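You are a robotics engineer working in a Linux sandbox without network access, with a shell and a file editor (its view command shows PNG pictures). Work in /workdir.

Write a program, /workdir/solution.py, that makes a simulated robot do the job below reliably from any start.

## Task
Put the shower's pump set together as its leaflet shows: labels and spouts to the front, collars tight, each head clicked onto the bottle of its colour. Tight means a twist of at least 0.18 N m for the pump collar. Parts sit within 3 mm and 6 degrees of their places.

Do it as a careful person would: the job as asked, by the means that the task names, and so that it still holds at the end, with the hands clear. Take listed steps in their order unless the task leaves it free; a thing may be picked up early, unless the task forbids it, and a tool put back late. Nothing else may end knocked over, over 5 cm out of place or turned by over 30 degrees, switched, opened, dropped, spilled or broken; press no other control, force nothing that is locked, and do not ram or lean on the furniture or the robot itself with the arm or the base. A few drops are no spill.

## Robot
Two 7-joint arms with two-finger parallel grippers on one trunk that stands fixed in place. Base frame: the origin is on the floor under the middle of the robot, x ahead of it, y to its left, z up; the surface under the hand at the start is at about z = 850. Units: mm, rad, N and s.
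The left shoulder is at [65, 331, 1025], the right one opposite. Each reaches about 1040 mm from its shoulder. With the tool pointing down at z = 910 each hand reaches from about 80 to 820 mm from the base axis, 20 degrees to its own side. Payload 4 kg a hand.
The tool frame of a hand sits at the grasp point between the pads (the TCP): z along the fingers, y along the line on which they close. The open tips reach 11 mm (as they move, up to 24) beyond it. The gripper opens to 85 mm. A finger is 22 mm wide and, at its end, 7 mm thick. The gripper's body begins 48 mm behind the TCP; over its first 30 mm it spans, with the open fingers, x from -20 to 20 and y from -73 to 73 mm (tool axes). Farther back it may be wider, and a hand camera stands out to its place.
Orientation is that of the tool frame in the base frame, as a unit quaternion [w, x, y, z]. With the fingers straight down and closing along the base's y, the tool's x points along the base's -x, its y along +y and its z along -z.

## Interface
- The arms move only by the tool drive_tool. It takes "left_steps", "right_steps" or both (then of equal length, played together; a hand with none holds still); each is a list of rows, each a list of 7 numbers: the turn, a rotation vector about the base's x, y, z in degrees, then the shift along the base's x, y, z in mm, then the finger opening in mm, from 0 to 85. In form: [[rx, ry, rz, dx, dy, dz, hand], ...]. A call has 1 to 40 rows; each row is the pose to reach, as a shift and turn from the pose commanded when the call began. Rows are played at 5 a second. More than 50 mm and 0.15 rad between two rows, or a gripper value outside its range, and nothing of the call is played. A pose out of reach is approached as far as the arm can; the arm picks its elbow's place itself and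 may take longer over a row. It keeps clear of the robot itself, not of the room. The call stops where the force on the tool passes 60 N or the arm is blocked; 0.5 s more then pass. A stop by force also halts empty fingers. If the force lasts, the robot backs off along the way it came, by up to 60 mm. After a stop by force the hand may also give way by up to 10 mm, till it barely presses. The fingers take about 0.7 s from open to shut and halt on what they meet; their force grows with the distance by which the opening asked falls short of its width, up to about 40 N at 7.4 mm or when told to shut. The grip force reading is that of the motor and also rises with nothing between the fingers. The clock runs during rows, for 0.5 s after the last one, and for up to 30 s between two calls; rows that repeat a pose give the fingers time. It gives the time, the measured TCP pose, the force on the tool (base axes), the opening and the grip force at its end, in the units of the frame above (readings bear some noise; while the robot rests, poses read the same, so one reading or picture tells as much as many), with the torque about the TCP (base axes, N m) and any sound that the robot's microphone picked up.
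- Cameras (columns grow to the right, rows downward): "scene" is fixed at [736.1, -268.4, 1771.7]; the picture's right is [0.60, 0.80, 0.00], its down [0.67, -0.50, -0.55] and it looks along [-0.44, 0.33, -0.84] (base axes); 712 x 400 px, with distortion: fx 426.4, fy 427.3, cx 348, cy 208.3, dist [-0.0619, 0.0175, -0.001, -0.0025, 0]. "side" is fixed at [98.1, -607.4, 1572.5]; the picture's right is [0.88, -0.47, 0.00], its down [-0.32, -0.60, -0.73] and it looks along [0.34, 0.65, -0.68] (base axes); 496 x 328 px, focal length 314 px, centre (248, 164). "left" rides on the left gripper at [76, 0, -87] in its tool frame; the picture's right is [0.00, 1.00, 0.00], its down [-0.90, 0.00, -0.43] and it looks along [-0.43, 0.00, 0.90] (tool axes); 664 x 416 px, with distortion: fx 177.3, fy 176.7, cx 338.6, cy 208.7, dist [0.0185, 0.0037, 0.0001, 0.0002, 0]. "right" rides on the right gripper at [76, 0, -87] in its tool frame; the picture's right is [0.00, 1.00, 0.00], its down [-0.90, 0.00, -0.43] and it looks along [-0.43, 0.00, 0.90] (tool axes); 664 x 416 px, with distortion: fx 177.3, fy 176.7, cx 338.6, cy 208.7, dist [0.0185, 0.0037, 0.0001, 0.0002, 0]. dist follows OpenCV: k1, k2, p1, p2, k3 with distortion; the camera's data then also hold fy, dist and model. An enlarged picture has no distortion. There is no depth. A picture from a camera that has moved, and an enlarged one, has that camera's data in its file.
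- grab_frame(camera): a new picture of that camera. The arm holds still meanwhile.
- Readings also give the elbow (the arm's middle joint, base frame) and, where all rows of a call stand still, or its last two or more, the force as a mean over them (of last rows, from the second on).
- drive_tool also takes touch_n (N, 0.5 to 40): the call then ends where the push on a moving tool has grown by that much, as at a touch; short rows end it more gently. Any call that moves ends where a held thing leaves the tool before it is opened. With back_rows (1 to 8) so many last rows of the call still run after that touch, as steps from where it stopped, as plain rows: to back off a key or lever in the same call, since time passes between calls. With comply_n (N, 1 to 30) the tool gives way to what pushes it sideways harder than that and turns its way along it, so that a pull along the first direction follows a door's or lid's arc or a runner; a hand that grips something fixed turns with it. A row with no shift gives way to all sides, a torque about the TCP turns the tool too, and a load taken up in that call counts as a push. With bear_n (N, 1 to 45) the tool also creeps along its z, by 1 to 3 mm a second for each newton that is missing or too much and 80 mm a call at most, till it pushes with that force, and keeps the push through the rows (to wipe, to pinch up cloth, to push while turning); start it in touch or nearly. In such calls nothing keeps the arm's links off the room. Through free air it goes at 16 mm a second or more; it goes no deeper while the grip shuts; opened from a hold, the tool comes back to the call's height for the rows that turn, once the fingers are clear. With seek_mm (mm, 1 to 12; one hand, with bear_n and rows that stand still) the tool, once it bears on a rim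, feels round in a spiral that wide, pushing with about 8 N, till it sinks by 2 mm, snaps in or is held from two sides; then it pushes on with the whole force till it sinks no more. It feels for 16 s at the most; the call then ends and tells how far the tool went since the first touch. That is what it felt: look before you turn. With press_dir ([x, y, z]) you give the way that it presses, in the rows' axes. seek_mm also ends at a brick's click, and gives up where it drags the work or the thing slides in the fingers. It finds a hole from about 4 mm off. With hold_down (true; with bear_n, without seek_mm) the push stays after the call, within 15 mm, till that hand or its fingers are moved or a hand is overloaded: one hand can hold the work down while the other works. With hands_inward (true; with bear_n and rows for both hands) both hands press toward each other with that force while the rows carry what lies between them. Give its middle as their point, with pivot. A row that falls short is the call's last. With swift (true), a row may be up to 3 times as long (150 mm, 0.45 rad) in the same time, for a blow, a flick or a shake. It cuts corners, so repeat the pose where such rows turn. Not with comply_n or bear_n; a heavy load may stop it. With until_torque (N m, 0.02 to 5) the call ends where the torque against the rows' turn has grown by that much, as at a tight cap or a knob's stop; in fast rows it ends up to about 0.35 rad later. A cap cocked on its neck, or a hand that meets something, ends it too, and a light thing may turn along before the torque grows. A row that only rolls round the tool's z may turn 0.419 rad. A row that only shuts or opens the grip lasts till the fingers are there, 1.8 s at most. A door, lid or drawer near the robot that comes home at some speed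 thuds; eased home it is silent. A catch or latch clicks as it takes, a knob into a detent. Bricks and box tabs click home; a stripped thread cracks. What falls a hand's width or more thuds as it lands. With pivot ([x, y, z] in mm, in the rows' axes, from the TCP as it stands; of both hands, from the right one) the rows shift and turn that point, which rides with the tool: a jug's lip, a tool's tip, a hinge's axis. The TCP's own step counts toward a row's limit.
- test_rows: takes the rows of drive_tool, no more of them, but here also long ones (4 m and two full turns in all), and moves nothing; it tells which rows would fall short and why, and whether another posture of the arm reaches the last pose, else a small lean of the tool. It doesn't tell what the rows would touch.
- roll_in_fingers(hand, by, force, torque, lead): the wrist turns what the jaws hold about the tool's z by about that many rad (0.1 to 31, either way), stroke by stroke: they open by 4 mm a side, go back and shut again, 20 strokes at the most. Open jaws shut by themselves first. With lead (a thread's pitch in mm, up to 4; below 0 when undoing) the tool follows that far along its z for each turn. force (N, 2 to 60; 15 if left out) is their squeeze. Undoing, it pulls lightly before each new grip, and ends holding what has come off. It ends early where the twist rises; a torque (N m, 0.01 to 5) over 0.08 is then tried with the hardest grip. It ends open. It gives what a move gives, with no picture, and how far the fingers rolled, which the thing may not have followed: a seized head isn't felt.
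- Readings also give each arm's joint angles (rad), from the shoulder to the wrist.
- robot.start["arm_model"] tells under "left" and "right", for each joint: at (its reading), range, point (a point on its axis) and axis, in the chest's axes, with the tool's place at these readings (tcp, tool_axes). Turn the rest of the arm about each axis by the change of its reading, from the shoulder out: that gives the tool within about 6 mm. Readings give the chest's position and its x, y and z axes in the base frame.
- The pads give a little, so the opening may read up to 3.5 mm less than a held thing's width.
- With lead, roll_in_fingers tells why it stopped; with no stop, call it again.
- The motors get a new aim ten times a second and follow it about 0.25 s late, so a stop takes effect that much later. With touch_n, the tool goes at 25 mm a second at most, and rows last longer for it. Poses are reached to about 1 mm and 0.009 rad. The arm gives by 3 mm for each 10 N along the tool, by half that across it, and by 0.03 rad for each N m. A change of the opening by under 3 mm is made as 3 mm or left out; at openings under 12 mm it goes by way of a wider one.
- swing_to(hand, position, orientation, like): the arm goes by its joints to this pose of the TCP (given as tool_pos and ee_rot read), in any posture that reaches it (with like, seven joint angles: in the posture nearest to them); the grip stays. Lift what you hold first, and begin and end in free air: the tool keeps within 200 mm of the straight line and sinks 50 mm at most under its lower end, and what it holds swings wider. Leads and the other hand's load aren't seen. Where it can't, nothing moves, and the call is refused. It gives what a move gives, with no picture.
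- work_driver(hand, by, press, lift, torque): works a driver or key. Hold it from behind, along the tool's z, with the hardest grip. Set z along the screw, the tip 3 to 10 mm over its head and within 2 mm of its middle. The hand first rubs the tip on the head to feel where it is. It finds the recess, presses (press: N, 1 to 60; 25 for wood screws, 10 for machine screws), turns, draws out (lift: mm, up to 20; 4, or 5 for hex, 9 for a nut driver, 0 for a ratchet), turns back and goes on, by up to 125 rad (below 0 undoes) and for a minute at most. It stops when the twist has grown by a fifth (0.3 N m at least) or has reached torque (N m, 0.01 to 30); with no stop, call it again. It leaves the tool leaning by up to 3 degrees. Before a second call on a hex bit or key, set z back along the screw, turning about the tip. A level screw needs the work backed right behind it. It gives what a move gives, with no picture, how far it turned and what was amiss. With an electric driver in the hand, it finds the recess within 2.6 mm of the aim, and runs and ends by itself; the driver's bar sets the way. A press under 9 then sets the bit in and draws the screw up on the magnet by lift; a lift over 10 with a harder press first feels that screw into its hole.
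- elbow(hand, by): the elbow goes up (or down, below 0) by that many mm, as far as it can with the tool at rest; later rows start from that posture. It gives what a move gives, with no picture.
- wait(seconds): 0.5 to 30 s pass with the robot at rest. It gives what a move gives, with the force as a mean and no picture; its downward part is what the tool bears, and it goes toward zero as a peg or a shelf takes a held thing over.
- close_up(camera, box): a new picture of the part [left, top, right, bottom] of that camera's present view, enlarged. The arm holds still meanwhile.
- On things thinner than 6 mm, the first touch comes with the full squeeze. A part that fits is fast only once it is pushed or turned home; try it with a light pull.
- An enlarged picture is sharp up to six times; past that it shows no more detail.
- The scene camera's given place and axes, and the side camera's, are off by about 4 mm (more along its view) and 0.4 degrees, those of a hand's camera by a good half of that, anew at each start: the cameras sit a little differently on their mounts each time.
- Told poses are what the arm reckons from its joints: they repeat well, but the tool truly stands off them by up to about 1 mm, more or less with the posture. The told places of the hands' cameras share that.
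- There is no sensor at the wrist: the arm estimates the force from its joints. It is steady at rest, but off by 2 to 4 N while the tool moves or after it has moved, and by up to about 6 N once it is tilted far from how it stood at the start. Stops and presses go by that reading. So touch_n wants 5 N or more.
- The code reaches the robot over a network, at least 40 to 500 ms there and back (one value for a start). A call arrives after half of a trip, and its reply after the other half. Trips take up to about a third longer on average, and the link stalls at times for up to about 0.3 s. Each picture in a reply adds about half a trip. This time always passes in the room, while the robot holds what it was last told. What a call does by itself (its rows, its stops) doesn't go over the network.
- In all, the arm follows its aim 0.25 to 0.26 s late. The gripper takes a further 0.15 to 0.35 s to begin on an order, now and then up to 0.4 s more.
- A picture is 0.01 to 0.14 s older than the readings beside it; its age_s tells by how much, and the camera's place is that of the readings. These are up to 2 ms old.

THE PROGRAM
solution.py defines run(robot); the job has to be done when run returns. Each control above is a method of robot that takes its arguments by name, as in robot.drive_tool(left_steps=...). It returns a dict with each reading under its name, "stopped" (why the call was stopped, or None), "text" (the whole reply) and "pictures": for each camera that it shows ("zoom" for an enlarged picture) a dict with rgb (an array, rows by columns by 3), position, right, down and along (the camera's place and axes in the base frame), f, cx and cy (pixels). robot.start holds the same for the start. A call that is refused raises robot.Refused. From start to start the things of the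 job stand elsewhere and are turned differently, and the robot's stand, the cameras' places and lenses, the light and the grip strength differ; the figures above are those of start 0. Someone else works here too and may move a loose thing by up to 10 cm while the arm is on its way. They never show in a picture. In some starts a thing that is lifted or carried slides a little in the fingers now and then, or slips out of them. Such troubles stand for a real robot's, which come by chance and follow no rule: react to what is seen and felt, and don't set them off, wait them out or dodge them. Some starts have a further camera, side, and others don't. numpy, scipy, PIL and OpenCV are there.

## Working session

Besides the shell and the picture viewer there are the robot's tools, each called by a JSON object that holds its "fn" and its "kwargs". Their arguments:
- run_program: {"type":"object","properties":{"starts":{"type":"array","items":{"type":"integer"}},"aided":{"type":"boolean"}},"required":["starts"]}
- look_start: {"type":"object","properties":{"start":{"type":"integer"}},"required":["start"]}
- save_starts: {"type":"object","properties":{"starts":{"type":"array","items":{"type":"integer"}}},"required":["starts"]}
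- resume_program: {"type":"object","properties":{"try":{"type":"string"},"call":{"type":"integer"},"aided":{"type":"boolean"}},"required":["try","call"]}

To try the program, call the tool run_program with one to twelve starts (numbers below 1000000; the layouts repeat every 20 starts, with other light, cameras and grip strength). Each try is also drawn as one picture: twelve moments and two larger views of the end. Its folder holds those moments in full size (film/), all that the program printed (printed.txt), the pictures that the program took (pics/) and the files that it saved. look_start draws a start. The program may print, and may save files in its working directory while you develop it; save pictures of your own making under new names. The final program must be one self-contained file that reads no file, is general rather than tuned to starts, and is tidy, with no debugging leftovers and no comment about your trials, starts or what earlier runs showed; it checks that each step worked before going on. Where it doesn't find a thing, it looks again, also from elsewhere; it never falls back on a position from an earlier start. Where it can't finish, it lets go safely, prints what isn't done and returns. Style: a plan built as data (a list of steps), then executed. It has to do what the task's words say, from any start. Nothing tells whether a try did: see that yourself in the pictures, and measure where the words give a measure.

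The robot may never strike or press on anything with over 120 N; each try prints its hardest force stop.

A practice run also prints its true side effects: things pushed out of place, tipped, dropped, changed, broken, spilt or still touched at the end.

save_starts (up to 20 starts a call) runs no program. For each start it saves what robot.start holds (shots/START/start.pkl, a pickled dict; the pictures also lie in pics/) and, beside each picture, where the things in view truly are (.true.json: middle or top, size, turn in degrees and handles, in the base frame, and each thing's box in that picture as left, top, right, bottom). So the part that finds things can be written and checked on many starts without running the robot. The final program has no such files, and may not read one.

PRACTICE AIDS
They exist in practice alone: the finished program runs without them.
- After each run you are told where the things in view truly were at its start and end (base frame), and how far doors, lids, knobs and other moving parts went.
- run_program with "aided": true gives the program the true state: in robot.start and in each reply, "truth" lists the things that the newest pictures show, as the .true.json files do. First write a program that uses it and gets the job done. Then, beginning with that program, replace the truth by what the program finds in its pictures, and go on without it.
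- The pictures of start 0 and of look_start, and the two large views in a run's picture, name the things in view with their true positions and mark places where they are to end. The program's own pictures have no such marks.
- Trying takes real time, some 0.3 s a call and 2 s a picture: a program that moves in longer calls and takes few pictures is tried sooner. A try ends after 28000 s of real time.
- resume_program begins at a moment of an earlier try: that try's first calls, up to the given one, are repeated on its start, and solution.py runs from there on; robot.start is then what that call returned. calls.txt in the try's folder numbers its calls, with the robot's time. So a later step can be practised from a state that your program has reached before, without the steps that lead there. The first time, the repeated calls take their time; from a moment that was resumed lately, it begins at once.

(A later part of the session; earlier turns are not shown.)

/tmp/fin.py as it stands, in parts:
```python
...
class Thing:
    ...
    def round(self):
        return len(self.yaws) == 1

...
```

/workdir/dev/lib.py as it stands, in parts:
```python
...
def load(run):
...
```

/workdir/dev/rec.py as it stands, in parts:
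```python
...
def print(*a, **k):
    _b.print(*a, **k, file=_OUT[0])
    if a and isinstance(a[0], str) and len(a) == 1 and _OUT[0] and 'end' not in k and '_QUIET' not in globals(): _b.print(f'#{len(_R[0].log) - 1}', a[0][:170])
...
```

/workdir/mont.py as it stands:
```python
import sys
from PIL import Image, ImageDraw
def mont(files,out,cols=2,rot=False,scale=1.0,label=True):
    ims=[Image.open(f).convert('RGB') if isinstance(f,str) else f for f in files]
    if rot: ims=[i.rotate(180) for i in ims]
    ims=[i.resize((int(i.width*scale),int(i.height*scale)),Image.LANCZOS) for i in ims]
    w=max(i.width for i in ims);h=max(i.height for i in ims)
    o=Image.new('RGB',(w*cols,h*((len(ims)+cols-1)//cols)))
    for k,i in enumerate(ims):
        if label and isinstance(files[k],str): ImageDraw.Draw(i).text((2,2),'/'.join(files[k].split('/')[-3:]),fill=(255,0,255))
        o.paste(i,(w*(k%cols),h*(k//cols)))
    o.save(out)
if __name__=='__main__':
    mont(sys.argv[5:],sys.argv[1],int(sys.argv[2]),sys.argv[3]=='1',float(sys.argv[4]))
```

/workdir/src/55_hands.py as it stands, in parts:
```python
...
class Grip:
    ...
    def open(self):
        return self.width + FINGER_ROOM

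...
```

{"fn": "run_program", "kwargs": {"starts": [200,201,202,203,204,205,206,207,208,209]}}

```text
start 200: the program ran to its end; ended at 1342 s after 617 calls; force stops 0; side effects: none; picture: runs/044_start200/film.png
truly, at the start (base frame, mm): shower caddy base middle [408.0, 69.0, 872.0], turned -96.0 degrees; pump barrel middle [350.0, 302.0, 910.0], turned -89.0 degrees; pump spring middle [404.0, -328.0, 866.0], turned 162.0 degrees; pump piston middle [361.0, -289.0, 877.0], turned -56.0 degrees; empty shampoo bottle middle [431.0, 394.0, 912.0], turned -89.0 degrees; pump barrel middle [349.0, 365.0, 910.0], turned -89.0 degrees; pump spring middle [261.0, -326.0, 866.0], turned -31.0 degrees; pump piston middle [276.0, -167.0, 877.0], turned 28.0 degrees; empty conditioner bottle middle [430.0, 480.0, 912.0], turned -89.0 degrees; pump barrel middle [349.0, 427.0, 910.0], turned -89.0 degrees; pump spring middle [295.0, -106.0, 866.0], turned 29.0 degrees; pump piston middle [215.0, -104.0, 872.0], turned 8.0 degrees; empty body wash bottle middle [432.0, 308.0, 912.0], turned -89.0 degrees; refill funnel middle [285.0, 191.0, 878.0], turned 48.0 degrees; bottle brush middle [270.0, 412.0, 908.0], turned -89.0 degrees; pump collar middle [364.0, -120.0, 865.0], turned -90.0 degrees
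truly, at the end (base frame, mm): shower caddy base middle [408.0, 69.0, 872.0], turned -96.0 degrees; pump barrel middle [426.0, -9.0, 929.0], turned -88.0 degrees; pump spring middle [432.0, 66.0, 957.0], turned 179.0 degrees; pump piston middle [440.0, 143.0, 990.0], turned -54.0 degrees; empty shampoo bottle middle [440.0, 142.0, 925.0], turned -95.0 degrees; pump barrel middle [433.0, 66.0, 929.0], turned -84.0 degrees; pump spring middle [440.0, 142.0, 957.0], turned -10.0 degrees; pump piston middle [433.0, 66.0, 989.0], turned 28.0 degrees; empty conditioner bottle middle [433.0, 66.0, 925.0], turned -95.0 degrees; pump barrel middle [440.0, 143.0, 929.0], turned -95.0 degrees; pump spring middle [426.0, -8.0, 957.0], turned 24.0 degrees; pump piston middle [426.0, -9.0, 990.0], turned 10.0 degrees; empty body wash bottle middle [425.0, -9.0, 925.0], turned -95.0 degrees; refill funnel middle [379.0, 112.0, 896.0], turned 49.0 degrees; bottle brush middle [369.0, 27.0, 921.0], turned -174.0 degrees; pump collar middle [425.0, -9.0, 981.0], turned 74.0 degrees
Could not yet insert the spring of the orange bottle: the fingers did not get hold of the spring.

start 201: the program ran to its end; ended at 1435 s after 629 calls; force stops 0; side effects: none; picture: runs/044_start201/film.png
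truly, at the start (base frame, mm): shower caddy base middle [370.0, 72.0, 872.0], turned -90.0 degrees; pump barrel middle [351.0, 249.0, 910.0], turned -90.0 degrees; pump spring middle [235.0, -147.0, 866.0], turned 173.0 degrees; pump piston middle [217.0, -202.0, 872.0], turned -136.0 degrees; empty shampoo bottle middle [432.0, 340.0, 912.0], turned -90.0 degrees; pump barrel middle [350.0, 311.0, 910.0], turned -90.0 degrees; pump spring middle [320.0, -243.0, 866.0], turned 66.0 degrees; pump piston middle [270.0, -328.0, 877.0], turned 138.0 degrees; empty conditioner bottle middle [432.0, 426.0, 912.0], turned -90.0 degrees; pump barrel middle [351.0, 374.0, 910.0], turned -90.0 degrees; pump spring middle [430.0, -400.0, 861.0], turned -158.0 degrees; pump piston middle [318.0, -347.0, 877.0], turned 26.0 degrees; empty body wash bottle middle [415.0, 255.0, 912.0], turned -164.0 degrees; refill funnel middle [237.0, 146.0, 878.0], turned -36.0 degrees; bottle brush middle [272.0, 360.0, 908.0], turned -90.0 degrees; pump collar middle [364.0, -170.0, 865.0], turned -90.0 degrees
truly, at the end (base frame, mm): shower caddy base middle [370.0, 72.0, 872.0], turned -90.0 degrees; pump barrel middle [394.0, 73.0, 929.0], turned -88.0 degrees; pump spring middle [393.0, 73.0, 957.0], turned -161.0 degrees; pump piston middle [395.0, -3.0, 990.0], turned -139.0 degrees; empty shampoo bottle middle [395.0, 148.0, 925.0], turned -91.0 degrees; pump barrel middle [395.0, -3.0, 929.0], turned -84.0 degrees; pump spring middle [396.0, 148.0, 957.0], turned 94.0 degrees; pump piston middle [394.0, 73.0, 990.0], turned 137.0 degrees; empty conditioner bottle middle [394.0, 73.0, 925.0], turned -89.0 degrees; pump barrel middle [395.0, 148.0, 929.0], turned -92.0 degrees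; pump spring middle [394.0, -3.0, 957.0], turned 174.0 degrees; pump piston middle [395.0, 148.0, 989.0], turned 33.0 degrees; empty body wash bottle middle [394.0, -4.0, 925.0], turned -90.0 degrees; refill funnel middle [336.0, 113.0, 896.0], turned -31.0 degrees; bottle brush middle [336.0, 28.0, 921.0], turned -179.0 degrees; pump collar middle [395.0, 148.0, 981.0], turned 48.0 degrees

start 202: the program ran to its end; ended at 1216 s after 572 calls; force stops 0; side effects: none; picture: runs/044_start202/film.png
truly, at the start (base frame, mm): shower caddy base middle [352.0, -48.0, 872.0], turned -18.0 degrees; pump barrel middle [351.0, 197.0, 910.0], turned -89.0 degrees; pump spring middle [313.0, -287.0, 866.0], turned 2.0 degrees; pump piston middle [216.0, -206.0, 872.0], turned -102.0 degrees; empty shampoo bottle middle [430.0, 290.0, 912.0], turned -89.0 degrees; pump barrel middle [349.0, 261.0, 910.0], turned -89.0 degrees; pump spring middle [264.0, -377.0, 866.0], turned 172.0 degrees; pump piston middle [318.0, -405.0, 877.0], turned 153.0 degrees; empty conditioner bottle middle [429.0, 376.0, 912.0], turned -89.0 degrees; pump barrel middle [349.0, 323.0, 910.0], turned -89.0 degrees; pump spring middle [264.0, -287.0, 866.0], turned 82.0 degrees; pump piston middle [406.0, -425.0, 877.0], turned 78.0 degrees; empty body wash bottle middle [432.0, 204.0, 912.0], turned -89.0 degrees; refill funnel middle [210.0, 298.0, 878.0], turned -69.0 degrees; bottle brush middle [270.0, 307.0, 908.0], turned -89.0 degrees; pump collar middle [364.0, -220.0, 865.0], turned -90.0 degrees
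truly, at the end (base frame, mm): shower caddy base middle [352.0, -48.0, 872.0], turned -18.0 degrees; pump barrel middle [431.0, -48.0, 929.0], turned -90.0 degrees; pump spring middle [287.0, -1.0, 957.0], turned 4.0 degrees; pump piston middle [432.0, -48.0, 990.0], turned -104.0 degrees; empty shampoo bottle middle [288.0, -1.0, 925.0], turned -18.0 degrees; pump barrel middle [360.0, -25.0, 929.0], turned -88.0 degrees; pump spring middle [431.0, -47.0, 957.0], turned 153.0 degrees; pump piston middle [288.0, -1.0, 989.0], turned 155.0 degrees; empty conditioner bottle middle [360.0, -25.0, 925.0], turned -17.0 degrees; pump barrel middle [288.0, -1.0, 929.0], turned -83.0 degrees; pump spring middle [360.0, -24.0, 957.0], turned 60.0 degrees; pump piston middle [360.0, -24.0, 989.0], turned 79.0 degrees; empty body wash bottle middle [432.0, -48.0, 925.0], turned -17.0 degrees; refill funnel middle [303.0, -67.0, 896.0], turned -170.0 degrees; bottle brush middle [384.0, -94.0, 921.0], turned -93.0 degrees; pump collar middle [288.0, -1.0, 981.0], turned 73.0 degrees

start 203: the program ran to its end; ended at 1349 s after 623 calls; force stops 0; side effects: none; picture: runs/044_start203/film.png
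truly, at the start (base frame, mm): shower caddy base middle [447.0, 134.0, 872.0], turned -18.0 degrees; pump barrel middle [450.0, 299.0, 910.0], turned -90.0 degrees; pump spring middle [319.0, -79.0, 861.0], turned 146.0 degrees; pump piston middle [374.0, -208.0, 877.0], turned -23.0 degrees; empty shampoo bottle middle [532.0, 390.0, 912.0], turned -90.0 degrees; pump barrel middle [450.0, 361.0, 910.0], turned -90.0 degrees; pump spring middle [585.0, -182.0, 861.0], turned 23.0 degrees; pump piston middle [401.0, -70.0, 872.0], turned -150.0 degrees; empty conditioner bottle middle [532.0, 476.0, 912.0], turned -90.0 degrees; pump barrel middle [451.0, 425.0, 910.0], turned -90.0 degrees; pump spring middle [389.0, -291.0, 866.0], turned 51.0 degrees; pump piston middle [469.0, -311.0, 877.0], turned 33.0 degrees; empty body wash bottle middle [532.0, 304.0, 912.0], turned -90.0 degrees; refill funnel middle [320.0, 370.0, 878.0], turned -114.0 degrees; bottle brush middle [372.0, 410.0, 908.0], turned -90.0 degrees; pump collar middle [464.0, -120.0, 865.0], turned -90.0 degrees
truly, at the end (base frame, mm): shower caddy base middle [447.0, 134.0, 872.0], turned -18.0 degrees; pump barrel middle [527.0, 133.0, 929.0], turned -49.0 degrees; pump spring middle [454.0, 156.0, 957.0], turned 137.0 degrees; pump piston middle [454.0, 156.0, 990.0], turned -22.0 degrees; empty shampoo bottle middle [382.0, 180.0, 925.0], turned -18.0 degrees; pump barrel middle [382.0, 180.0, 929.0], turned -92.0 degrees; pump spring middle [527.0, 134.0, 957.0], turned -34.0 degrees; pump piston middle [527.0, 133.0, 990.0], turned -154.0 degrees; empty conditioner bottle middle [455.0, 156.0, 925.0], turned -17.0 degrees; pump barrel middle [454.0, 156.0, 929.0], turned -92.0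 degrees; pump spring middle [382.0, 179.0, 957.0], turned 54.0 degrees; pump piston middle [382.0, 180.0, 989.0], turned 37.0 degrees; empty body wash bottle middle [527.0, 133.0, 925.0], turned -18.0 degrees; refill funnel middle [399.0, 114.0, 896.0], turned -36.0 degrees; bottle brush middle [479.0, 88.0, 921.0], turned -94.0 degrees; pump collar middle [527.0, 133.0, 981.0], turned 14.0 degrees
Could not yet insert the spring of the orange bottle: the spring is no longer where it was.

start 204: the program ran to its end; ended at 1321 s after 581 calls; force stops 0; side effects: none; picture: runs/044_start204/film.png
truly, at the start (base frame, mm): shower caddy base middle [396.0, -57.0, 872.0], turned -45.0 degrees; pump barrel middle [401.0, 149.0, 910.0], turned -90.0 degrees; pump spring middle [534.0, -337.0, 861.0], turned 41.0 degrees; pump piston middle [314.0, -438.0, 877.0], turned -62.0 degrees; empty shampoo bottle middle [482.0, 240.0, 912.0], turned -90.0 degrees; pump barrel middle [400.0, 212.0, 910.0], turned -90.0 degrees; pump spring middle [456.0, -222.0, 861.0], turned 137.0 degrees; pump piston middle [346.0, -249.0, 877.0], turned -141.0 degrees; empty conditioner bottle middle [482.0, 326.0, 912.0], turned -90.0 degrees; pump barrel middle [401.0, 275.0, 910.0], turned -90.0 degrees; pump spring middle [506.0, -448.0, 866.0], turned -99.0 degrees; pump piston middle [369.0, -425.0, 877.0], turned -55.0 degrees; empty body wash bottle middle [482.0, 154.0, 912.0], turned -90.0 degrees; refill funnel middle [283.0, 163.0, 883.0], turned -15.0 degrees; bottle brush middle [322.0, 260.0, 908.0], turned -90.0 degrees; pump collar middle [413.0, -255.0, 865.0], turned 31.0 degrees
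truly, at the end (base frame, mm): shower caddy base middle [396.0, -57.0, 872.0], turned -45.0 degrees; pump barrel middle [467.0, -95.0, 929.0], turned -93.0 degrees; pump spring middle [413.0, -41.0, 957.0], turned 43.0 degrees; pump piston middle [414.0, -40.0, 989.0], turned -59.0 degrees; empty shampoo bottle middle [360.0, 14.0, 925.0], turned -46.0 degrees; pump barrel middle [360.0, 14.0, 929.0], turned -87.0 degrees; pump spring middle [468.0, -95.0, 957.0], turned 107.0 degrees; pump piston middle [467.0, -94.0, 989.0], turned -127.0 degrees; empty conditioner bottle middle [413.0, -40.0, 925.0], turned -45.0 degrees; pump barrel middle [414.0, -40.0, 929.0], turned -93.0 degrees; pump spring middle [360.0, 13.0, 957.0], turned -117.0 degrees; pump piston middle [360.0, 13.0, 990.0], turned -52.0 degrees; empty body wash bottle middle [467.0, -94.0, 925.0], turned -44.0 degrees; refill funnel middle [344.0, -53.0, 896.0], turned 27.0 degrees; bottle brush middle [404.0, -113.0, 921.0], turned -115.0 degrees; pump collar middle [467.0, -94.0, 981.0], turned 128.0 degrees
Could not yet insert the collar of the blue bottle: the collar is no longer where it was.

start 205: the program ran to its end; ended at 1420 s after 569 calls; force stops 0; side effects: none; picture: runs/044_start205/film.png
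truly, at the start (base frame, mm): shower caddy base middle [454.0, 55.0, 872.0], turned -106.0 degrees; pump barrel middle [453.0, 255.0, 910.0], turned -88.0 degrees; pump spring middle [334.0, -310.0, 866.0], turned -126.0 degrees; pump piston middle [419.0, -121.0, 872.0], turned 53.0 degrees; empty shampoo bottle middle [531.0, 349.0, 912.0], turned -88.0 degrees; pump barrel middle [450.0, 319.0, 910.0], turned -88.0 degrees; pump spring middle [376.0, -306.0, 866.0], turned 25.0 degrees; pump piston middle [584.0, -193.0, 872.0], turned -52.0 degrees; empty conditioner bottle middle [528.0, 435.0, 912.0], turned -88.0 degrees; pump barrel middle [449.0, 381.0, 910.0], turned -88.0 degrees; pump spring middle [394.0, -256.0, 866.0], turned -165.0 degrees; pump piston middle [468.0, -396.0, 872.0], turned 176.0 degrees; empty body wash bottle middle [534.0, 263.0, 912.0], turned -88.0 degrees; refill funnel middle [315.0, 68.0, 878.0], turned -31.0 degrees; bottle brush middle [371.0, 363.0, 908.0], turned -88.0 degrees; pump collar middle [464.0, -170.0, 865.0], turned -90.0 degrees
truly, at the end (base frame, mm): shower caddy base middle [454.0, 55.0, 872.0], turned -106.0 degrees; pump barrel middle [457.0, -25.0, 929.0], turned -79.0 degrees; pump spring middle [457.0, -25.0, 957.0], turned -157.0 degrees; pump piston middle [477.0, 48.0, 989.0], turned 57.0 degrees; empty shampoo bottle middle [498.0, 121.0, 925.0], turned -105.0 degrees; pump barrel middle [498.0, 121.0, 929.0], turned -88.0 degrees; pump spring middle [476.0, 48.0, 957.0], turned 21.0 degrees; pump piston middle [457.0, -25.0, 990.0], turned -51.0 degrees; empty conditioner bottle middle [477.0, 48.0, 925.0], turned -105.0 degrees; pump barrel middle [477.0, 48.0, 929.0], turned -85.0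 degrees; pump spring middle [497.0, 122.0, 957.0], turned -113.0 degrees; pump piston middle [498.0, 121.0, 989.0], turned 178.0 degrees; empty body wash bottle middle [456.0, -25.0, 925.0], turned -105.0 degrees; refill funnel middle [432.0, 102.0, 896.0], turned -30.0 degrees; bottle brush middle [409.0, 21.0, 921.0], turned -171.0 degrees; pump collar middle [498.0, 121.0, 981.0], turned 74.0 degrees

start 206: the program ran to its end; ended at 1430 s after 577 calls; force stops 0; side effects: none; picture: runs/044_start206/film.png
truly, at the start (base frame, mm): shower caddy base middle [396.0, -24.0, 872.0], turned -161.0 degrees; pump barrel middle [401.0, 149.0, 910.0], turned -90.0 degrees; pump spring middle [307.0, -306.0, 866.0], turned -179.0 degrees; pump piston middle [332.0, -474.0, 877.0], turned 83.0 degrees; empty shampoo bottle middle [482.0, 240.0, 912.0], turned -90.0 degrees; pump barrel middle [400.0, 212.0, 910.0], turned -90.0 degrees; pump spring middle [369.0, -221.0, 861.0], turned 21.0 degrees; pump piston middle [437.0, -454.0, 877.0], turned -104.0 degrees; empty conditioner bottle middle [467.0, 321.0, 912.0], turned -31.0 degrees; pump barrel middle [401.0, 275.0, 910.0], turned -90.0 degrees; pump spring middle [490.0, -386.0, 866.0], turned -140.0 degrees; pump piston middle [285.0, -471.0, 877.0], turned -66.0 degrees; empty body wash bottle middle [482.0, 154.0, 912.0], turned -90.0 degrees; refill funnel middle [321.0, 146.0, 883.0], turned -52.0 degrees; bottle brush middle [322.0, 260.0, 908.0], turned -90.0 degrees; pump collar middle [414.0, -270.0, 865.0], turned -90.0 degrees
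truly, at the end (base frame, mm): shower caddy base middle [396.0, -24.0, 872.0], turned -161.0 degrees; pump barrel middle [405.0, -46.0, 929.0], turned -88.0 degrees; pump spring middle [477.0, -23.0, 957.0], turned -176.0 degrees; pump piston middle [405.0, -47.0, 989.0], turned 89.0 degrees; empty shampoo bottle middle [476.0, -22.0, 925.0], turned -161.0 degrees; pump barrel middle [476.0, -23.0, 929.0], turned -88.0 degrees; pump spring middle [333.0, -71.0, 957.0], turned 0.0 degrees; pump piston middle [477.0, -22.0, 989.0], turned -104.0 degrees; empty conditioner bottle middle [404.0, -47.0, 925.0], turned -160.0 degrees; pump barrel middle [333.0, -71.0, 929.0], turned -85.0 degrees; pump spring middle [405.0, -47.0, 957.0], turned -94.0 degrees; pump piston middle [333.0, -71.0, 989.0], turned -65.0 degrees; empty body wash bottle middle [332.0, -71.0, 925.0], turned -161.0 degrees; refill funnel middle [423.0, 21.0, 896.0], turned -110.0 degrees; bottle brush middle [343.0, -7.0, 921.0], turned -53.0 degrees; pump collar middle [404.0, -47.0, 981.0], turned 39.0 degrees

start 207: the program ran to its end; ended at 1468 s after 586 calls; force stops 0; side effects: none; picture: runs/044_start207/film.png
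truly, at the start (base frame, mm): shower caddy base middle [375.0, 54.0, 872.0], turned 56.0 degrees; pump barrel middle [351.0, 249.0, 910.0], turned -90.0 degrees; pump spring middle [301.0, -256.0, 866.0], turned -90.0 degrees; pump piston middle [271.0, -322.0, 877.0], turned 28.0 degrees; empty shampoo bottle middle [432.0, 340.0, 912.0], turned -90.0 degrees; pump barrel middle [350.0, 311.0, 910.0], turned -90.0 degrees; pump spring middle [327.0, -120.0, 861.0], turned 87.0 degrees; pump piston middle [277.0, -388.0, 877.0], turned 143.0 degrees; empty conditioner bottle middle [432.0, 426.0, 912.0], turned -90.0 degrees; pump barrel middle [351.0, 374.0, 910.0], turned -90.0 degrees; pump spring middle [277.0, -226.0, 866.0], turned 129.0 degrees; pump piston middle [292.0, -352.0, 877.0], turned -48.0 degrees; empty body wash bottle middle [432.0, 254.0, 912.0], turned -90.0 degrees; refill funnel middle [206.0, 202.0, 878.0], turned -48.0 degrees; bottle brush middle [272.0, 360.0, 908.0], turned -90.0 degrees; pump collar middle [361.0, -180.0, 865.0], turned -88.0 degrees
truly, at the end (base frame, mm): shower caddy base middle [375.0, 54.0, 872.0], turned 56.0 degrees; pump barrel middle [355.0, 68.0, 929.0], turned -88.0 degrees; pump spring middle [312.0, 3.0, 957.0], turned -165.0 degrees; pump piston middle [397.0, 131.0, 990.0], turned 34.0 degrees; empty shampoo bottle middle [313.0, 4.0, 925.0], turned 57.0 degrees; pump barrel middle [313.0, 4.0, 929.0], turned -97.0 degrees; pump spring middle [397.0, 132.0, 957.0], turned 156.0 degrees; pump piston middle [355.0, 68.0, 990.0], turned 143.0 degrees; empty conditioner bottle middle [355.0, 68.0, 925.0], turned 57.0 degrees; pump barrel middle [397.0, 131.0, 929.0], turned -83.0 degrees; pump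 spring middle [355.0, 68.0, 957.0], turned 140.0 degrees; pump piston middle [314.0, 4.0, 990.0], turned -52.0 degrees; empty body wash bottle middle [397.0, 131.0, 925.0], turned 58.0 degrees; refill funnel middle [381.0, 2.0, 896.0], turned -85.0 degrees; bottle brush middle [428.0, 72.0, 921.0], turned -13.0 degrees; pump collar middle [313.0, 4.0, 981.0], turned 78.0 degrees

start 208: the program ran to its end; ended at 1241 s after 582 calls; force stops 0; side effects: none; picture: runs/044_start208/film.png
truly, at the start (base frame, mm): shower caddy base middle [378.0, -9.0, 872.0], turned 162.0 degrees; pump barrel middle [401.0, 199.0, 910.0], turned -90.0 degrees; pump spring middle [503.0, -405.0, 866.0], turned 161.0 degrees; pump piston middle [379.0, -398.0, 877.0], turned 42.0 degrees; empty shampoo bottle middle [482.0, 290.0, 912.0], turned -90.0 degrees; pump barrel middle [400.0, 261.0, 910.0], turned -90.0 degrees; pump spring middle [293.0, -364.0, 866.0], turned -59.0 degrees; pump piston middle [379.0, -269.0, 877.0], turned 83.0 degrees; empty conditioner bottle middle [482.0, 376.0, 912.0], turned -90.0 degrees; pump barrel middle [401.0, 324.0, 910.0], turned -90.0 degrees; pump spring middle [533.0, -257.0, 861.0], turned 78.0 degrees; pump piston middle [335.0, -285.0, 877.0], turned -44.0 degrees; empty body wash bottle middle [482.0, 204.0, 912.0], turned -90.0 degrees; refill funnel middle [304.0, 193.0, 883.0], turned 0.0 degrees; bottle brush middle [322.0, 310.0, 908.0], turned -90.0 degrees; pump collar middle [414.0, -220.0, 865.0], turned -90.0 degrees
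truly, at the end (base frame, mm): shower caddy base middle [378.0, -9.0, 872.0], turned 162.0 degrees; pump barrel middle [370.0, -31.0, 929.0], turned -83.0 degrees; pump spring middle [441.0, -56.0, 957.0], turned 174.0 degrees; pump piston middle [370.0, -31.0, 989.0], turned 40.0 degrees; empty shampoo bottle middle [442.0, -55.0, 925.0], turned 162.0 degrees; pump barrel middle [442.0, -56.0, 929.0], turned -90.0 degrees; pump spring middle [298.0, -8.0, 957.0], turned -83.0 degrees; pump piston middle [442.0, -55.0, 990.0], turned 82.0 degrees; empty conditioner bottle middle [370.0, -31.0, 925.0], turned 162.0 degrees; pump barrel middle [298.0, -7.0, 929.0], turned -87.0 degrees; pump spring middle [370.0, -30.0, 957.0], turned 52.0 degrees; pump piston middle [298.0, -7.0, 989.0], turned -53.0 degrees; empty body wash bottle middle [298.0, -7.0, 925.0], turned 162.0 degrees; refill funnel middle [426.0, 11.0, 896.0], turned -104.0 degrees; bottle brush middle [345.0, 38.0, 921.0], turned -89.0 degrees; pump collar middle [442.0, -55.0, 981.0], turned 66.0 degrees

start 209: the program ran to its end; ended at 1493 s after 700 calls; force stops 0; side effects: none; picture: runs/044_start209/film.png
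truly, at the start (base frame, mm): shower caddy base middle [381.0, -3.0, 872.0], turned 78.0 degrees; pump barrel middle [351.0, 199.0, 910.0], turned -90.0 degrees; pump spring middle [243.0, -181.0, 861.0], turned 167.0 degrees; pump piston middle [323.0, -389.0, 877.0], turned 67.0 degrees; empty shampoo bottle middle [439.0, 303.0, 912.0], turned 99.0 degrees; pump barrel middle [350.0, 261.0, 910.0], turned -90.0 degrees; pump spring middle [287.0, -345.0, 866.0], turned -35.0 degrees; pump piston middle [216.0, -350.0, 872.0], turned -1.0 degrees; empty conditioner bottle middle [432.0, 376.0, 912.0], turned -90.0 degrees; pump barrel middle [351.0, 325.0, 910.0], turned -90.0 degrees; pump spring middle [461.0, -427.0, 866.0], turned 161.0 degrees; pump piston middle [296.0, -401.0, 877.0], turned -171.0 degrees; empty body wash bottle middle [432.0, 204.0, 912.0], turned -90.0 degrees; refill funnel middle [205.0, 194.0, 878.0], turned -83.0 degrees; bottle brush middle [272.0, 310.0, 908.0], turned -90.0 degrees; pump collar middle [369.0, -243.0, 865.0], turned -88.0 degrees
truly, at the end (base frame, mm): shower caddy base middle [381.0, -3.0, 872.0], turned 78.0 degrees; pump barrel middle [358.0, 2.0, 929.0], turned -91.0 degrees; pump spring middle [375.0, 77.0, 957.0], turned 159.0 degrees; pump piston middle [342.0, -72.0, 989.0], turned 67.0 degrees; empty shampoo bottle middle [342.0, -72.0, 925.0], turned 79.0 degrees; pump barrel middle [342.0, -72.0, 929.0], turned -90.0 degrees; pump spring middle [358.0, 2.0, 957.0], turned -50.0 degrees; pump piston middle [374.0, 77.0, 989.0], turned 0.0 degrees; empty conditioner bottle middle [358.0, 2.0, 925.0], turned 79.0 degrees; pump barrel middle [374.0, 77.0, 929.0], turned -95.0 degrees; pump spring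 middle [342.0, -73.0, 957.0], turned -173.0 degrees; pump piston middle [358.0, 2.0, 989.0], turned -171.0 degrees; empty body wash bottle middle [374.0, 77.0, 925.0], turned 78.0 degrees; refill funnel middle [406.0, -49.0, 896.0], turned 132.0 degrees; bottle brush middle [424.0, 34.0, 921.0], turned -173.0 degrees; pump collar middle [358.0, 2.0, 981.0], turned 49.0 degrees
Could not yet insert the funnel: the funnel does not show in the hand.
```

View /workdir/v/a.png

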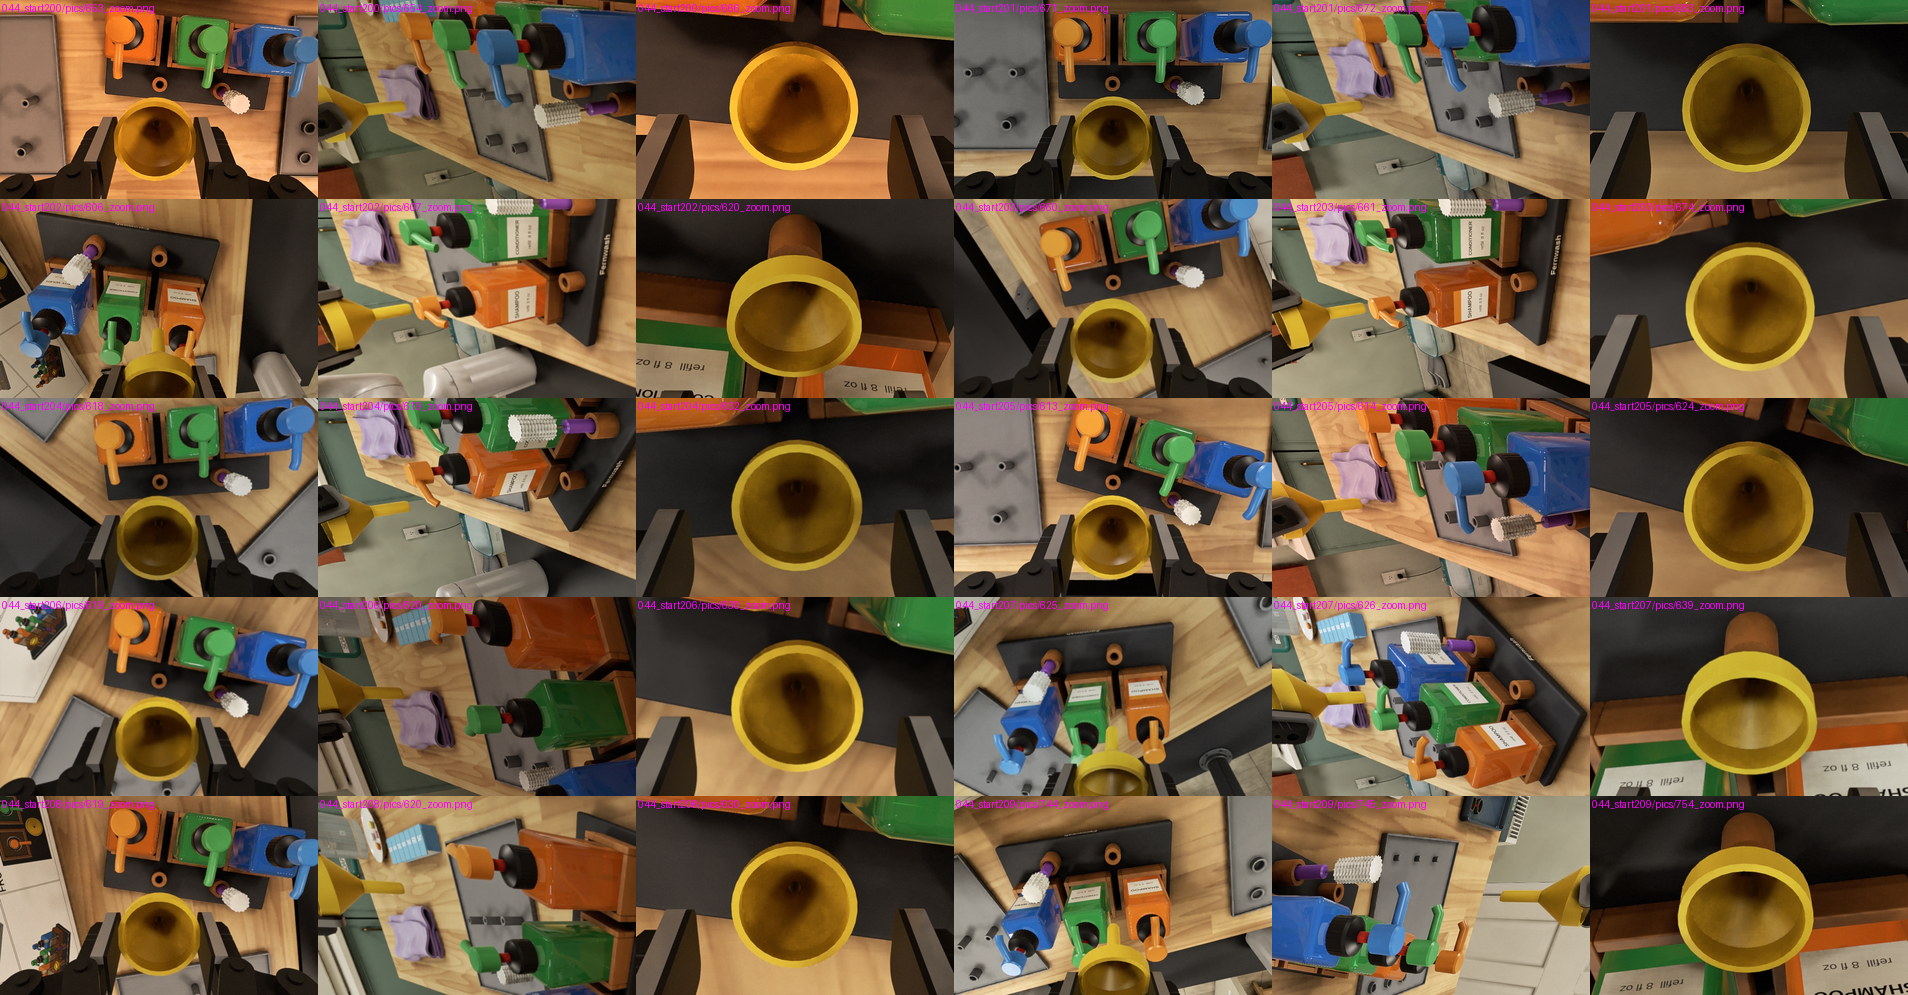

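View /workdir/v/b.png

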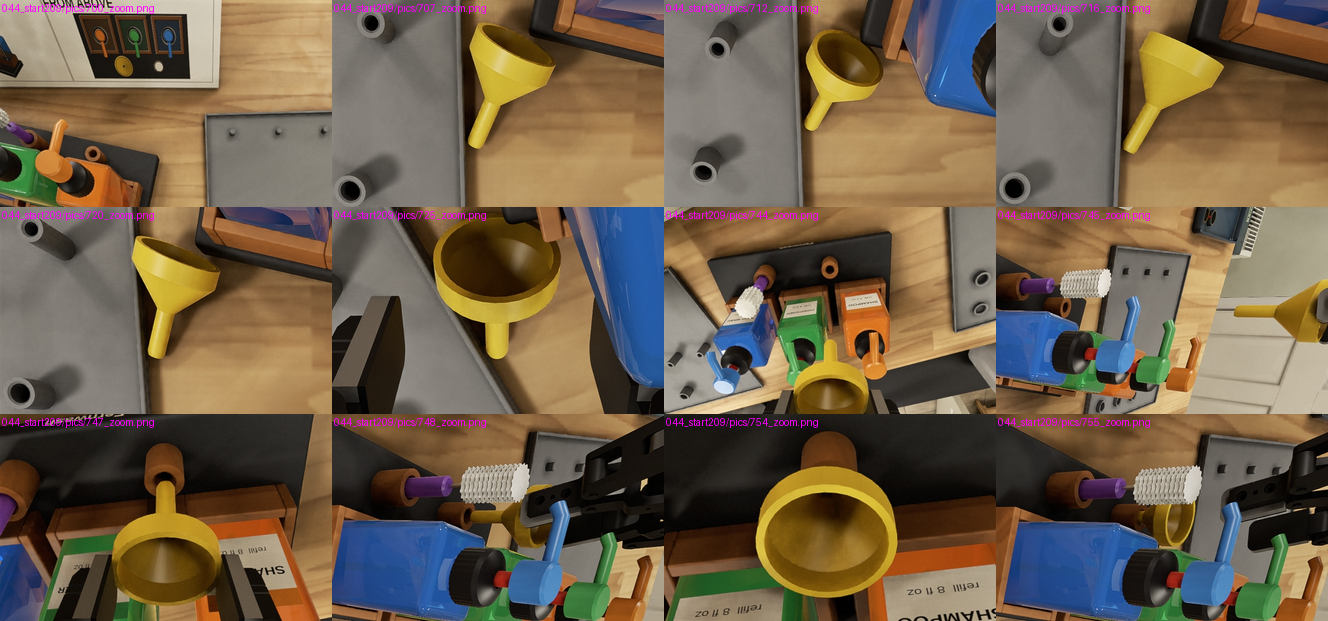

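```bash
cd /workdir; rm -f v/*.png; python mont.py v/b.png 4 0 0.5 $(ls runs/044_start209/pics/*.png | tail -31 | head -12);  sed -n 612,650p runs/044_start209/calls.txt | tr '\n' ';'; python mont.py v/c.png 6 0 0.45 $(ls runs/044_start200/pics/*zoom.png | sed -n 70,93p)
```

```text
612 1289.6 s close_up;613 1293.5 s drive_tool;614 1294.7 s drive_tool;615 1299.3 s swing_to;616 1300.9 s drive_tool;617 1301.0 s close_up;618 1301.2 s close_up;619 1302.9 s drive_tool;620 1303.1 s close_up;621 1303.3 s close_up;622 1305.6 s drive_tool;623 1305.7 s close_up;624 1305.9 s close_up;625 1321.1 s drive_tool;626 1324.2 s drive_tool;627 1324.3 s close_up;628 1324.5 s close_up;629 1327.7 s drive_tool;630 1327.8 s close_up;631 1328.0 s close_up;632 1330.4 s drive_tool;633 1330.5 s close_up;634 1330.7 s close_up;635 1347.8 s drive_tool;636 1353.2 s drive_tool;637 1353.4 s close_up;638 1353.6 s close_up;639 1355.9 s drive_tool;640 1356.0 s close_up;641 1356.2 s close_up;642 1357.3 s drive_tool;643 1359.5 s drive_tool;644 1359.7 s close_up;645 1359.9 s close_up;646 1372.3 s drive_tool;647 1376.3 s swing_to;648 1377.3 s drive_tool;649 1378.8 s drive_tool;650 1381.0 s drive_tool;
```

View /workdir/v/b.png

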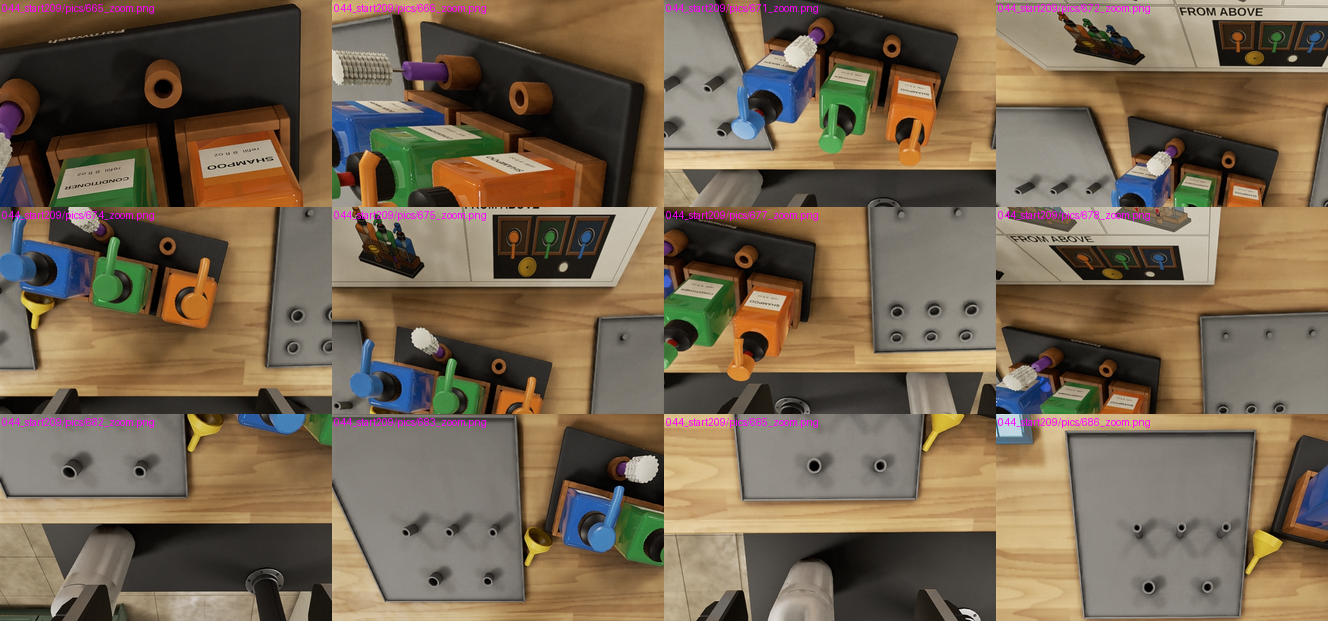

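View /workdir/v/c.png

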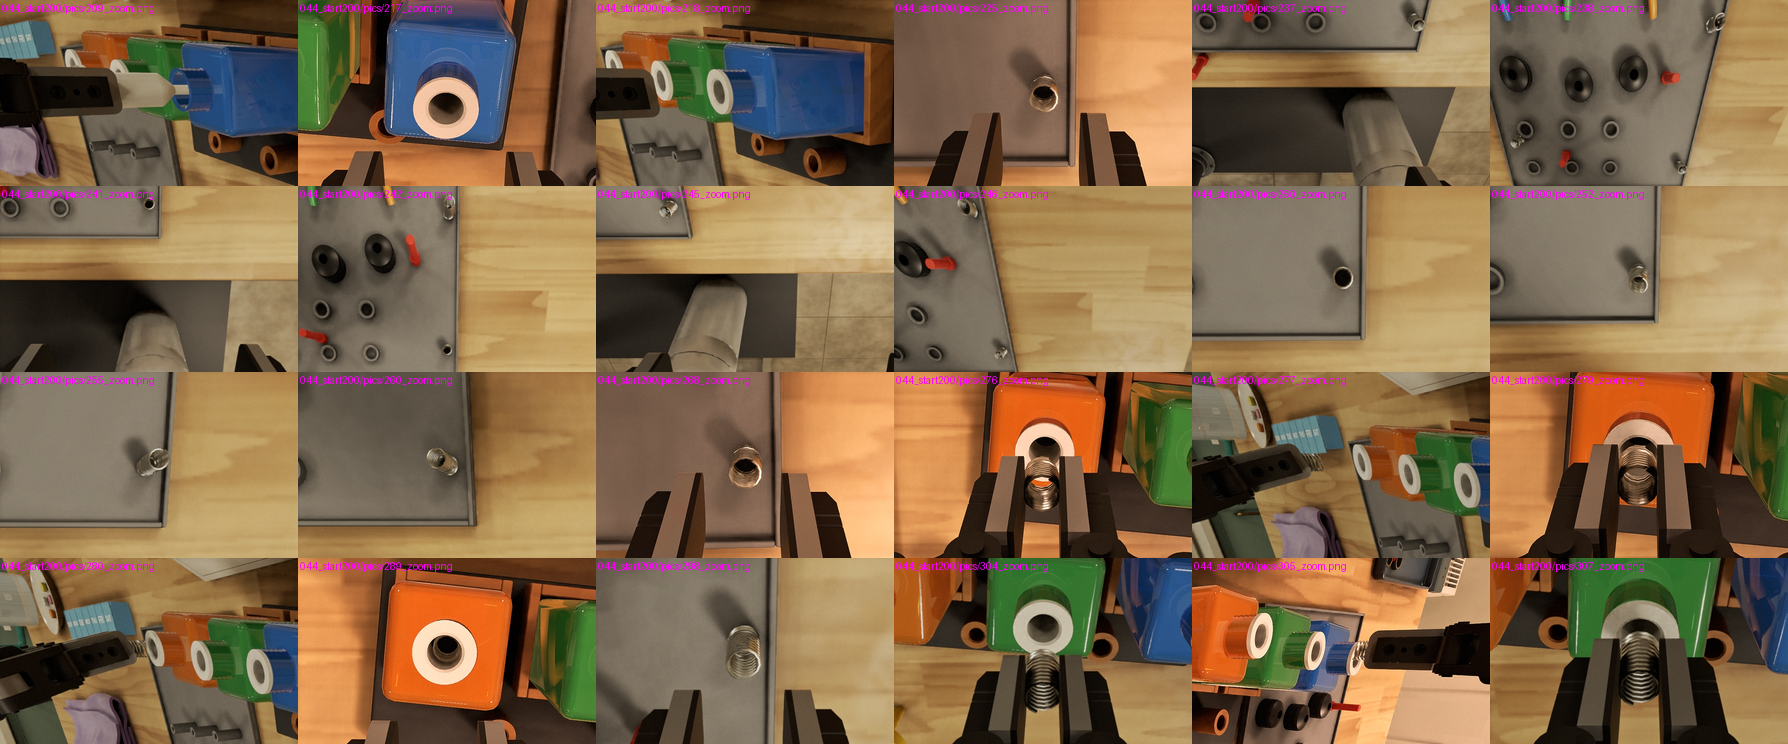

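```bash
cd /workdir; sed -n 592,612p runs/044_start209/calls.txt | tr '\n' ';'; echo; echo; sed -n 196,222p runs/044_start200/calls.txt | tr '\n' ';'; echo; cat dev/show.sh; dev/show.sh 042_start85 205 213; rm -f v/*.png; python mont.py v/b.png 4 0 0.7 $(ls runs/044_start209/pics/*.png | tail -34 | head -3) runs/044_start200/pics/225_zoom.png
```

```text
592 1259.9 s drive_tool;593 1262.0 s drive_tool;594 1262.1 s close_up;595 1262.3 s close_up;596 1264.3 s drive_tool;597 1267.5 s drive_tool;598 1269.0 s drive_tool;599 1271.6 s drive_tool;600 1271.7 s close_up;601 1274.4 s drive_tool;602 1276.0 s drive_tool;603 1277.8 s drive_tool;604 1280.5 s drive_tool;605 1282.9 s swing_to;606 1285.2 s drive_tool;607 1286.6 s drive_tool;608 1286.7 s close_up;609 1287.0 s close_up;610 1289.2 s drive_tool;611 1289.4 s close_up;612 1289.6 s close_up;

196 354.7 s drive_tool;197 356.4 s drive_tool;198 358.5 s drive_tool;199 359.9 s drive_tool;200 361.2 s drive_tool;201 364.9 s drive_tool;202 367.8 s drive_tool;203 370.8 s drive_tool;204 371.0 s close_up;205 371.2 s close_up;206 373.1 s drive_tool;207 374.2 s drive_tool;208 374.4 s close_up;209 374.6 s close_up;210 375.7 s drive_tool;211 377.6 s drive_tool;212 377.8 s close_up;213 378.0 s close_up;214 395.3 s drive_tool;215 396.3 s drive_tool;216 396.5 s close_up;217 398.8 s drive_tool;218 399.0 s close_up;219 401.8 s drive_tool;220 402.8 s drive_tool;221 403.0 s close_up;222 404.5 s drive_tool;
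#!/bin/bash
# show.sh run from to : compact log between calls
awk -v a=$2 -v b=$3 '/^   # [0-9]+ /{n=$2} n>=a&&n<=b' /workdir/runs/$1/out.txt | grep -vE " pic |^homed|^slide|^stray|^STEP${4:+|$4}" | sed -E 's/ +/ /g; s/stops so far: [0-9]+(, the hardest at [0-9]+ N)?//; s/Tz [-0-9.]+ //; s/drive //; s/.touch_n.: //; s/ t [0-9.]+//; s/j7 [-0-9.]+//; s/; the commanded.*//; s/stopped in row//; s/\((left|right) hand\)//' | cut -c1-150
 # 205 l [402.8, 374.6, 1079.5] F [-1.9, -0.2, -0.7] op 34.0 0.0  
 # 206 r [394.8, -256.1, 1035.9] F [0.0, -0.1, 0.8] op 21.6 0.0  
 # 207 r [394.6, -256.7, 975.9] F [-1.2, -0.9, 1.1] op 21.6 0.0  
 # 208 r {8} [394.1, -256.4, 930.7] F [0.3, 0.0, 1.4] op 21.6 0.1  
PICK spring [ 393.73 -256.24 854.8 ] lean [-0.05 0.04] yaw 2.0 moved [-0.64 0.54 0. ] 0.76
 # 210 r {8} [394.2, -256.5, 891.1] F [0.2, 0.3, 2.2] op 21.6 0.1  
 # 211 r [394.1, -256.5, 891.1] F [0.0, 0.3, 2.2] op 9.2 0.0  
 # 212 r [394.1, -256.5, 891.1] F [0.1, 0.3, 2.1] op 21.2 0.2  
 # 213 r [393.8, -256.2, 1035.2] F [-0.4, 0.2, 0.0] op 21.2 0.0  
Could not yet insert the spring of the orange bottle: the fingers did not get hold of the spring.
```

View /workdir/v/b.png

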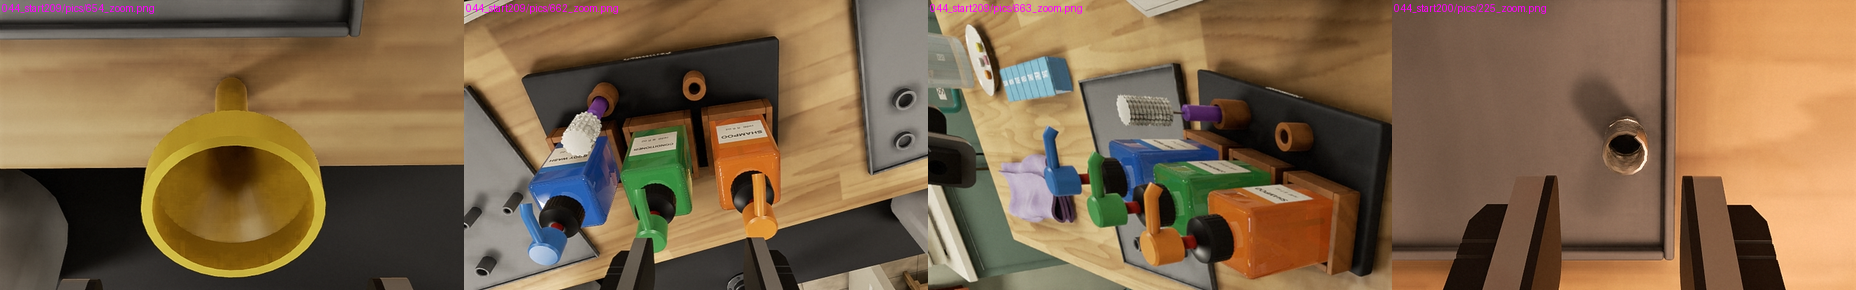

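```bash
cd /workdir; dev/show.sh 042_start85 213 262 | grep -E "FOUND|PICK|SEEN|EXAM|grasp"; sed -n 176,200p runs/044_start200/calls.txt | tr '\n' ';'; cat runs/044_start200/pics/225_zoom.json; cat runs/044_start200/pics/268_zoom.json; python - <<'EOF'
import pickle,numpy as np
D=pickle.load(open('/tmp/hs.pkl','rb'))
for k in D:
    a=np.array([x[2][0][:2] for x in D[k]]); print(k,np.sort(a[:,0])[[0,1,2,-3,-2,-1]].round(1),np.sort(a[:,1])[:4])
EOF
```

```text
SEEN spring [ 423.95 -260.62 865.16] 1.0
EXAM spring [ 424.06 -260.7 854.31] lean [-0. -0.] yaw -3.0 1.07
FOUND spring [ 424.06 -260.7 854.31] lean [-0. -0.] yaw -3.0
grasp right 10.8 17 [-0. 0. 35.9] lean [-0. -0.] yaw 45.0
PICK spring [ 423.24 -261.06 854.31] lean [-0.02 -0. ] yaw -5.0 moved [-0.81 -0.36 -0. ] 0.76
grasp right 9.2 17 [ 0. 0. 35.9] lean [-0. 0.] yaw 0.0
176 322.8 s drive_tool;177 322.9 s close_up;178 323.2 s close_up;179 324.7 s drive_tool;180 325.6 s drive_tool;181 326.4 s drive_tool;182 327.3 s drive_tool;183 333.4 s drive_tool;184 335.0 s drive_tool;185 337.1 s drive_tool;186 337.2 s close_up;187 337.5 s close_up;188 341.4 s drive_tool;189 344.4 s drive_tool;190 345.9 s drive_tool;191 349.7 s drive_tool;192 350.7 s drive_tool;193 350.9 s close_up;194 352.0 s drive_tool;195 353.1 s drive_tool;196 354.7 s drive_tool;197 356.4 s drive_tool;198 358.5 s drive_tool;199 359.9 s drive_tool;200 361.2 s drive_tool;{"position": [306.1, -326.3, 1057.4], "right": [-0.0014, -1.0, 0.0059], "down": [-0.9836, 0.0024, 0.1805], "along": [-0.1805, -0.0056, -0.9836], "f": 1048.2, "cx": 356.0, "cy": 152.3, "age_s": 0.031}{"position": [306.4, -327.8, 1037.2], "right": [-0.0251, -0.9997, 0.0024], "down": [-0.9834, 0.0252, 0.1798], "along": [-0.1798, 0.0022, -0.9837], "f": 1062.7, "cx": 356.3, "cy": 124.5, "age_s": 0.015}barrel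 [-0.6 -0.3 -0.3 -0.1 -0.1 -0.1] [15.8 16.1 16.4 16.5]
spring [-2.6 -0.3 -0.3  0.4  0.4  0.4] [ 0.  16.9 16.9 17. ]
piston [-0.2  0.   0.   0.3  0.3  0.3] [16.8 17.  17.1 17.1]
collar [-1.1 -1.  -0.7  0.3  0.3  0.3] [17.1 17.1 17.4 17.5]
head [-0.6 -0.5 -0.5  0.1  0.1  0.1] [17.6 17.7 18.3 18.5]
brush [-0.4 -0.4 -0.3 -0.1 -0.1  0. ] [16.9 16.9 16.9 17. ]
funnel [-1.9 -1.9 -1.8  1.4  1.5  1.5] [16.2 16.6 16.9 17.7]
bottle [-0.3 -0.3 -0.3  0.   0.   0. ] [16.3 18.  18.2 18.3]
```

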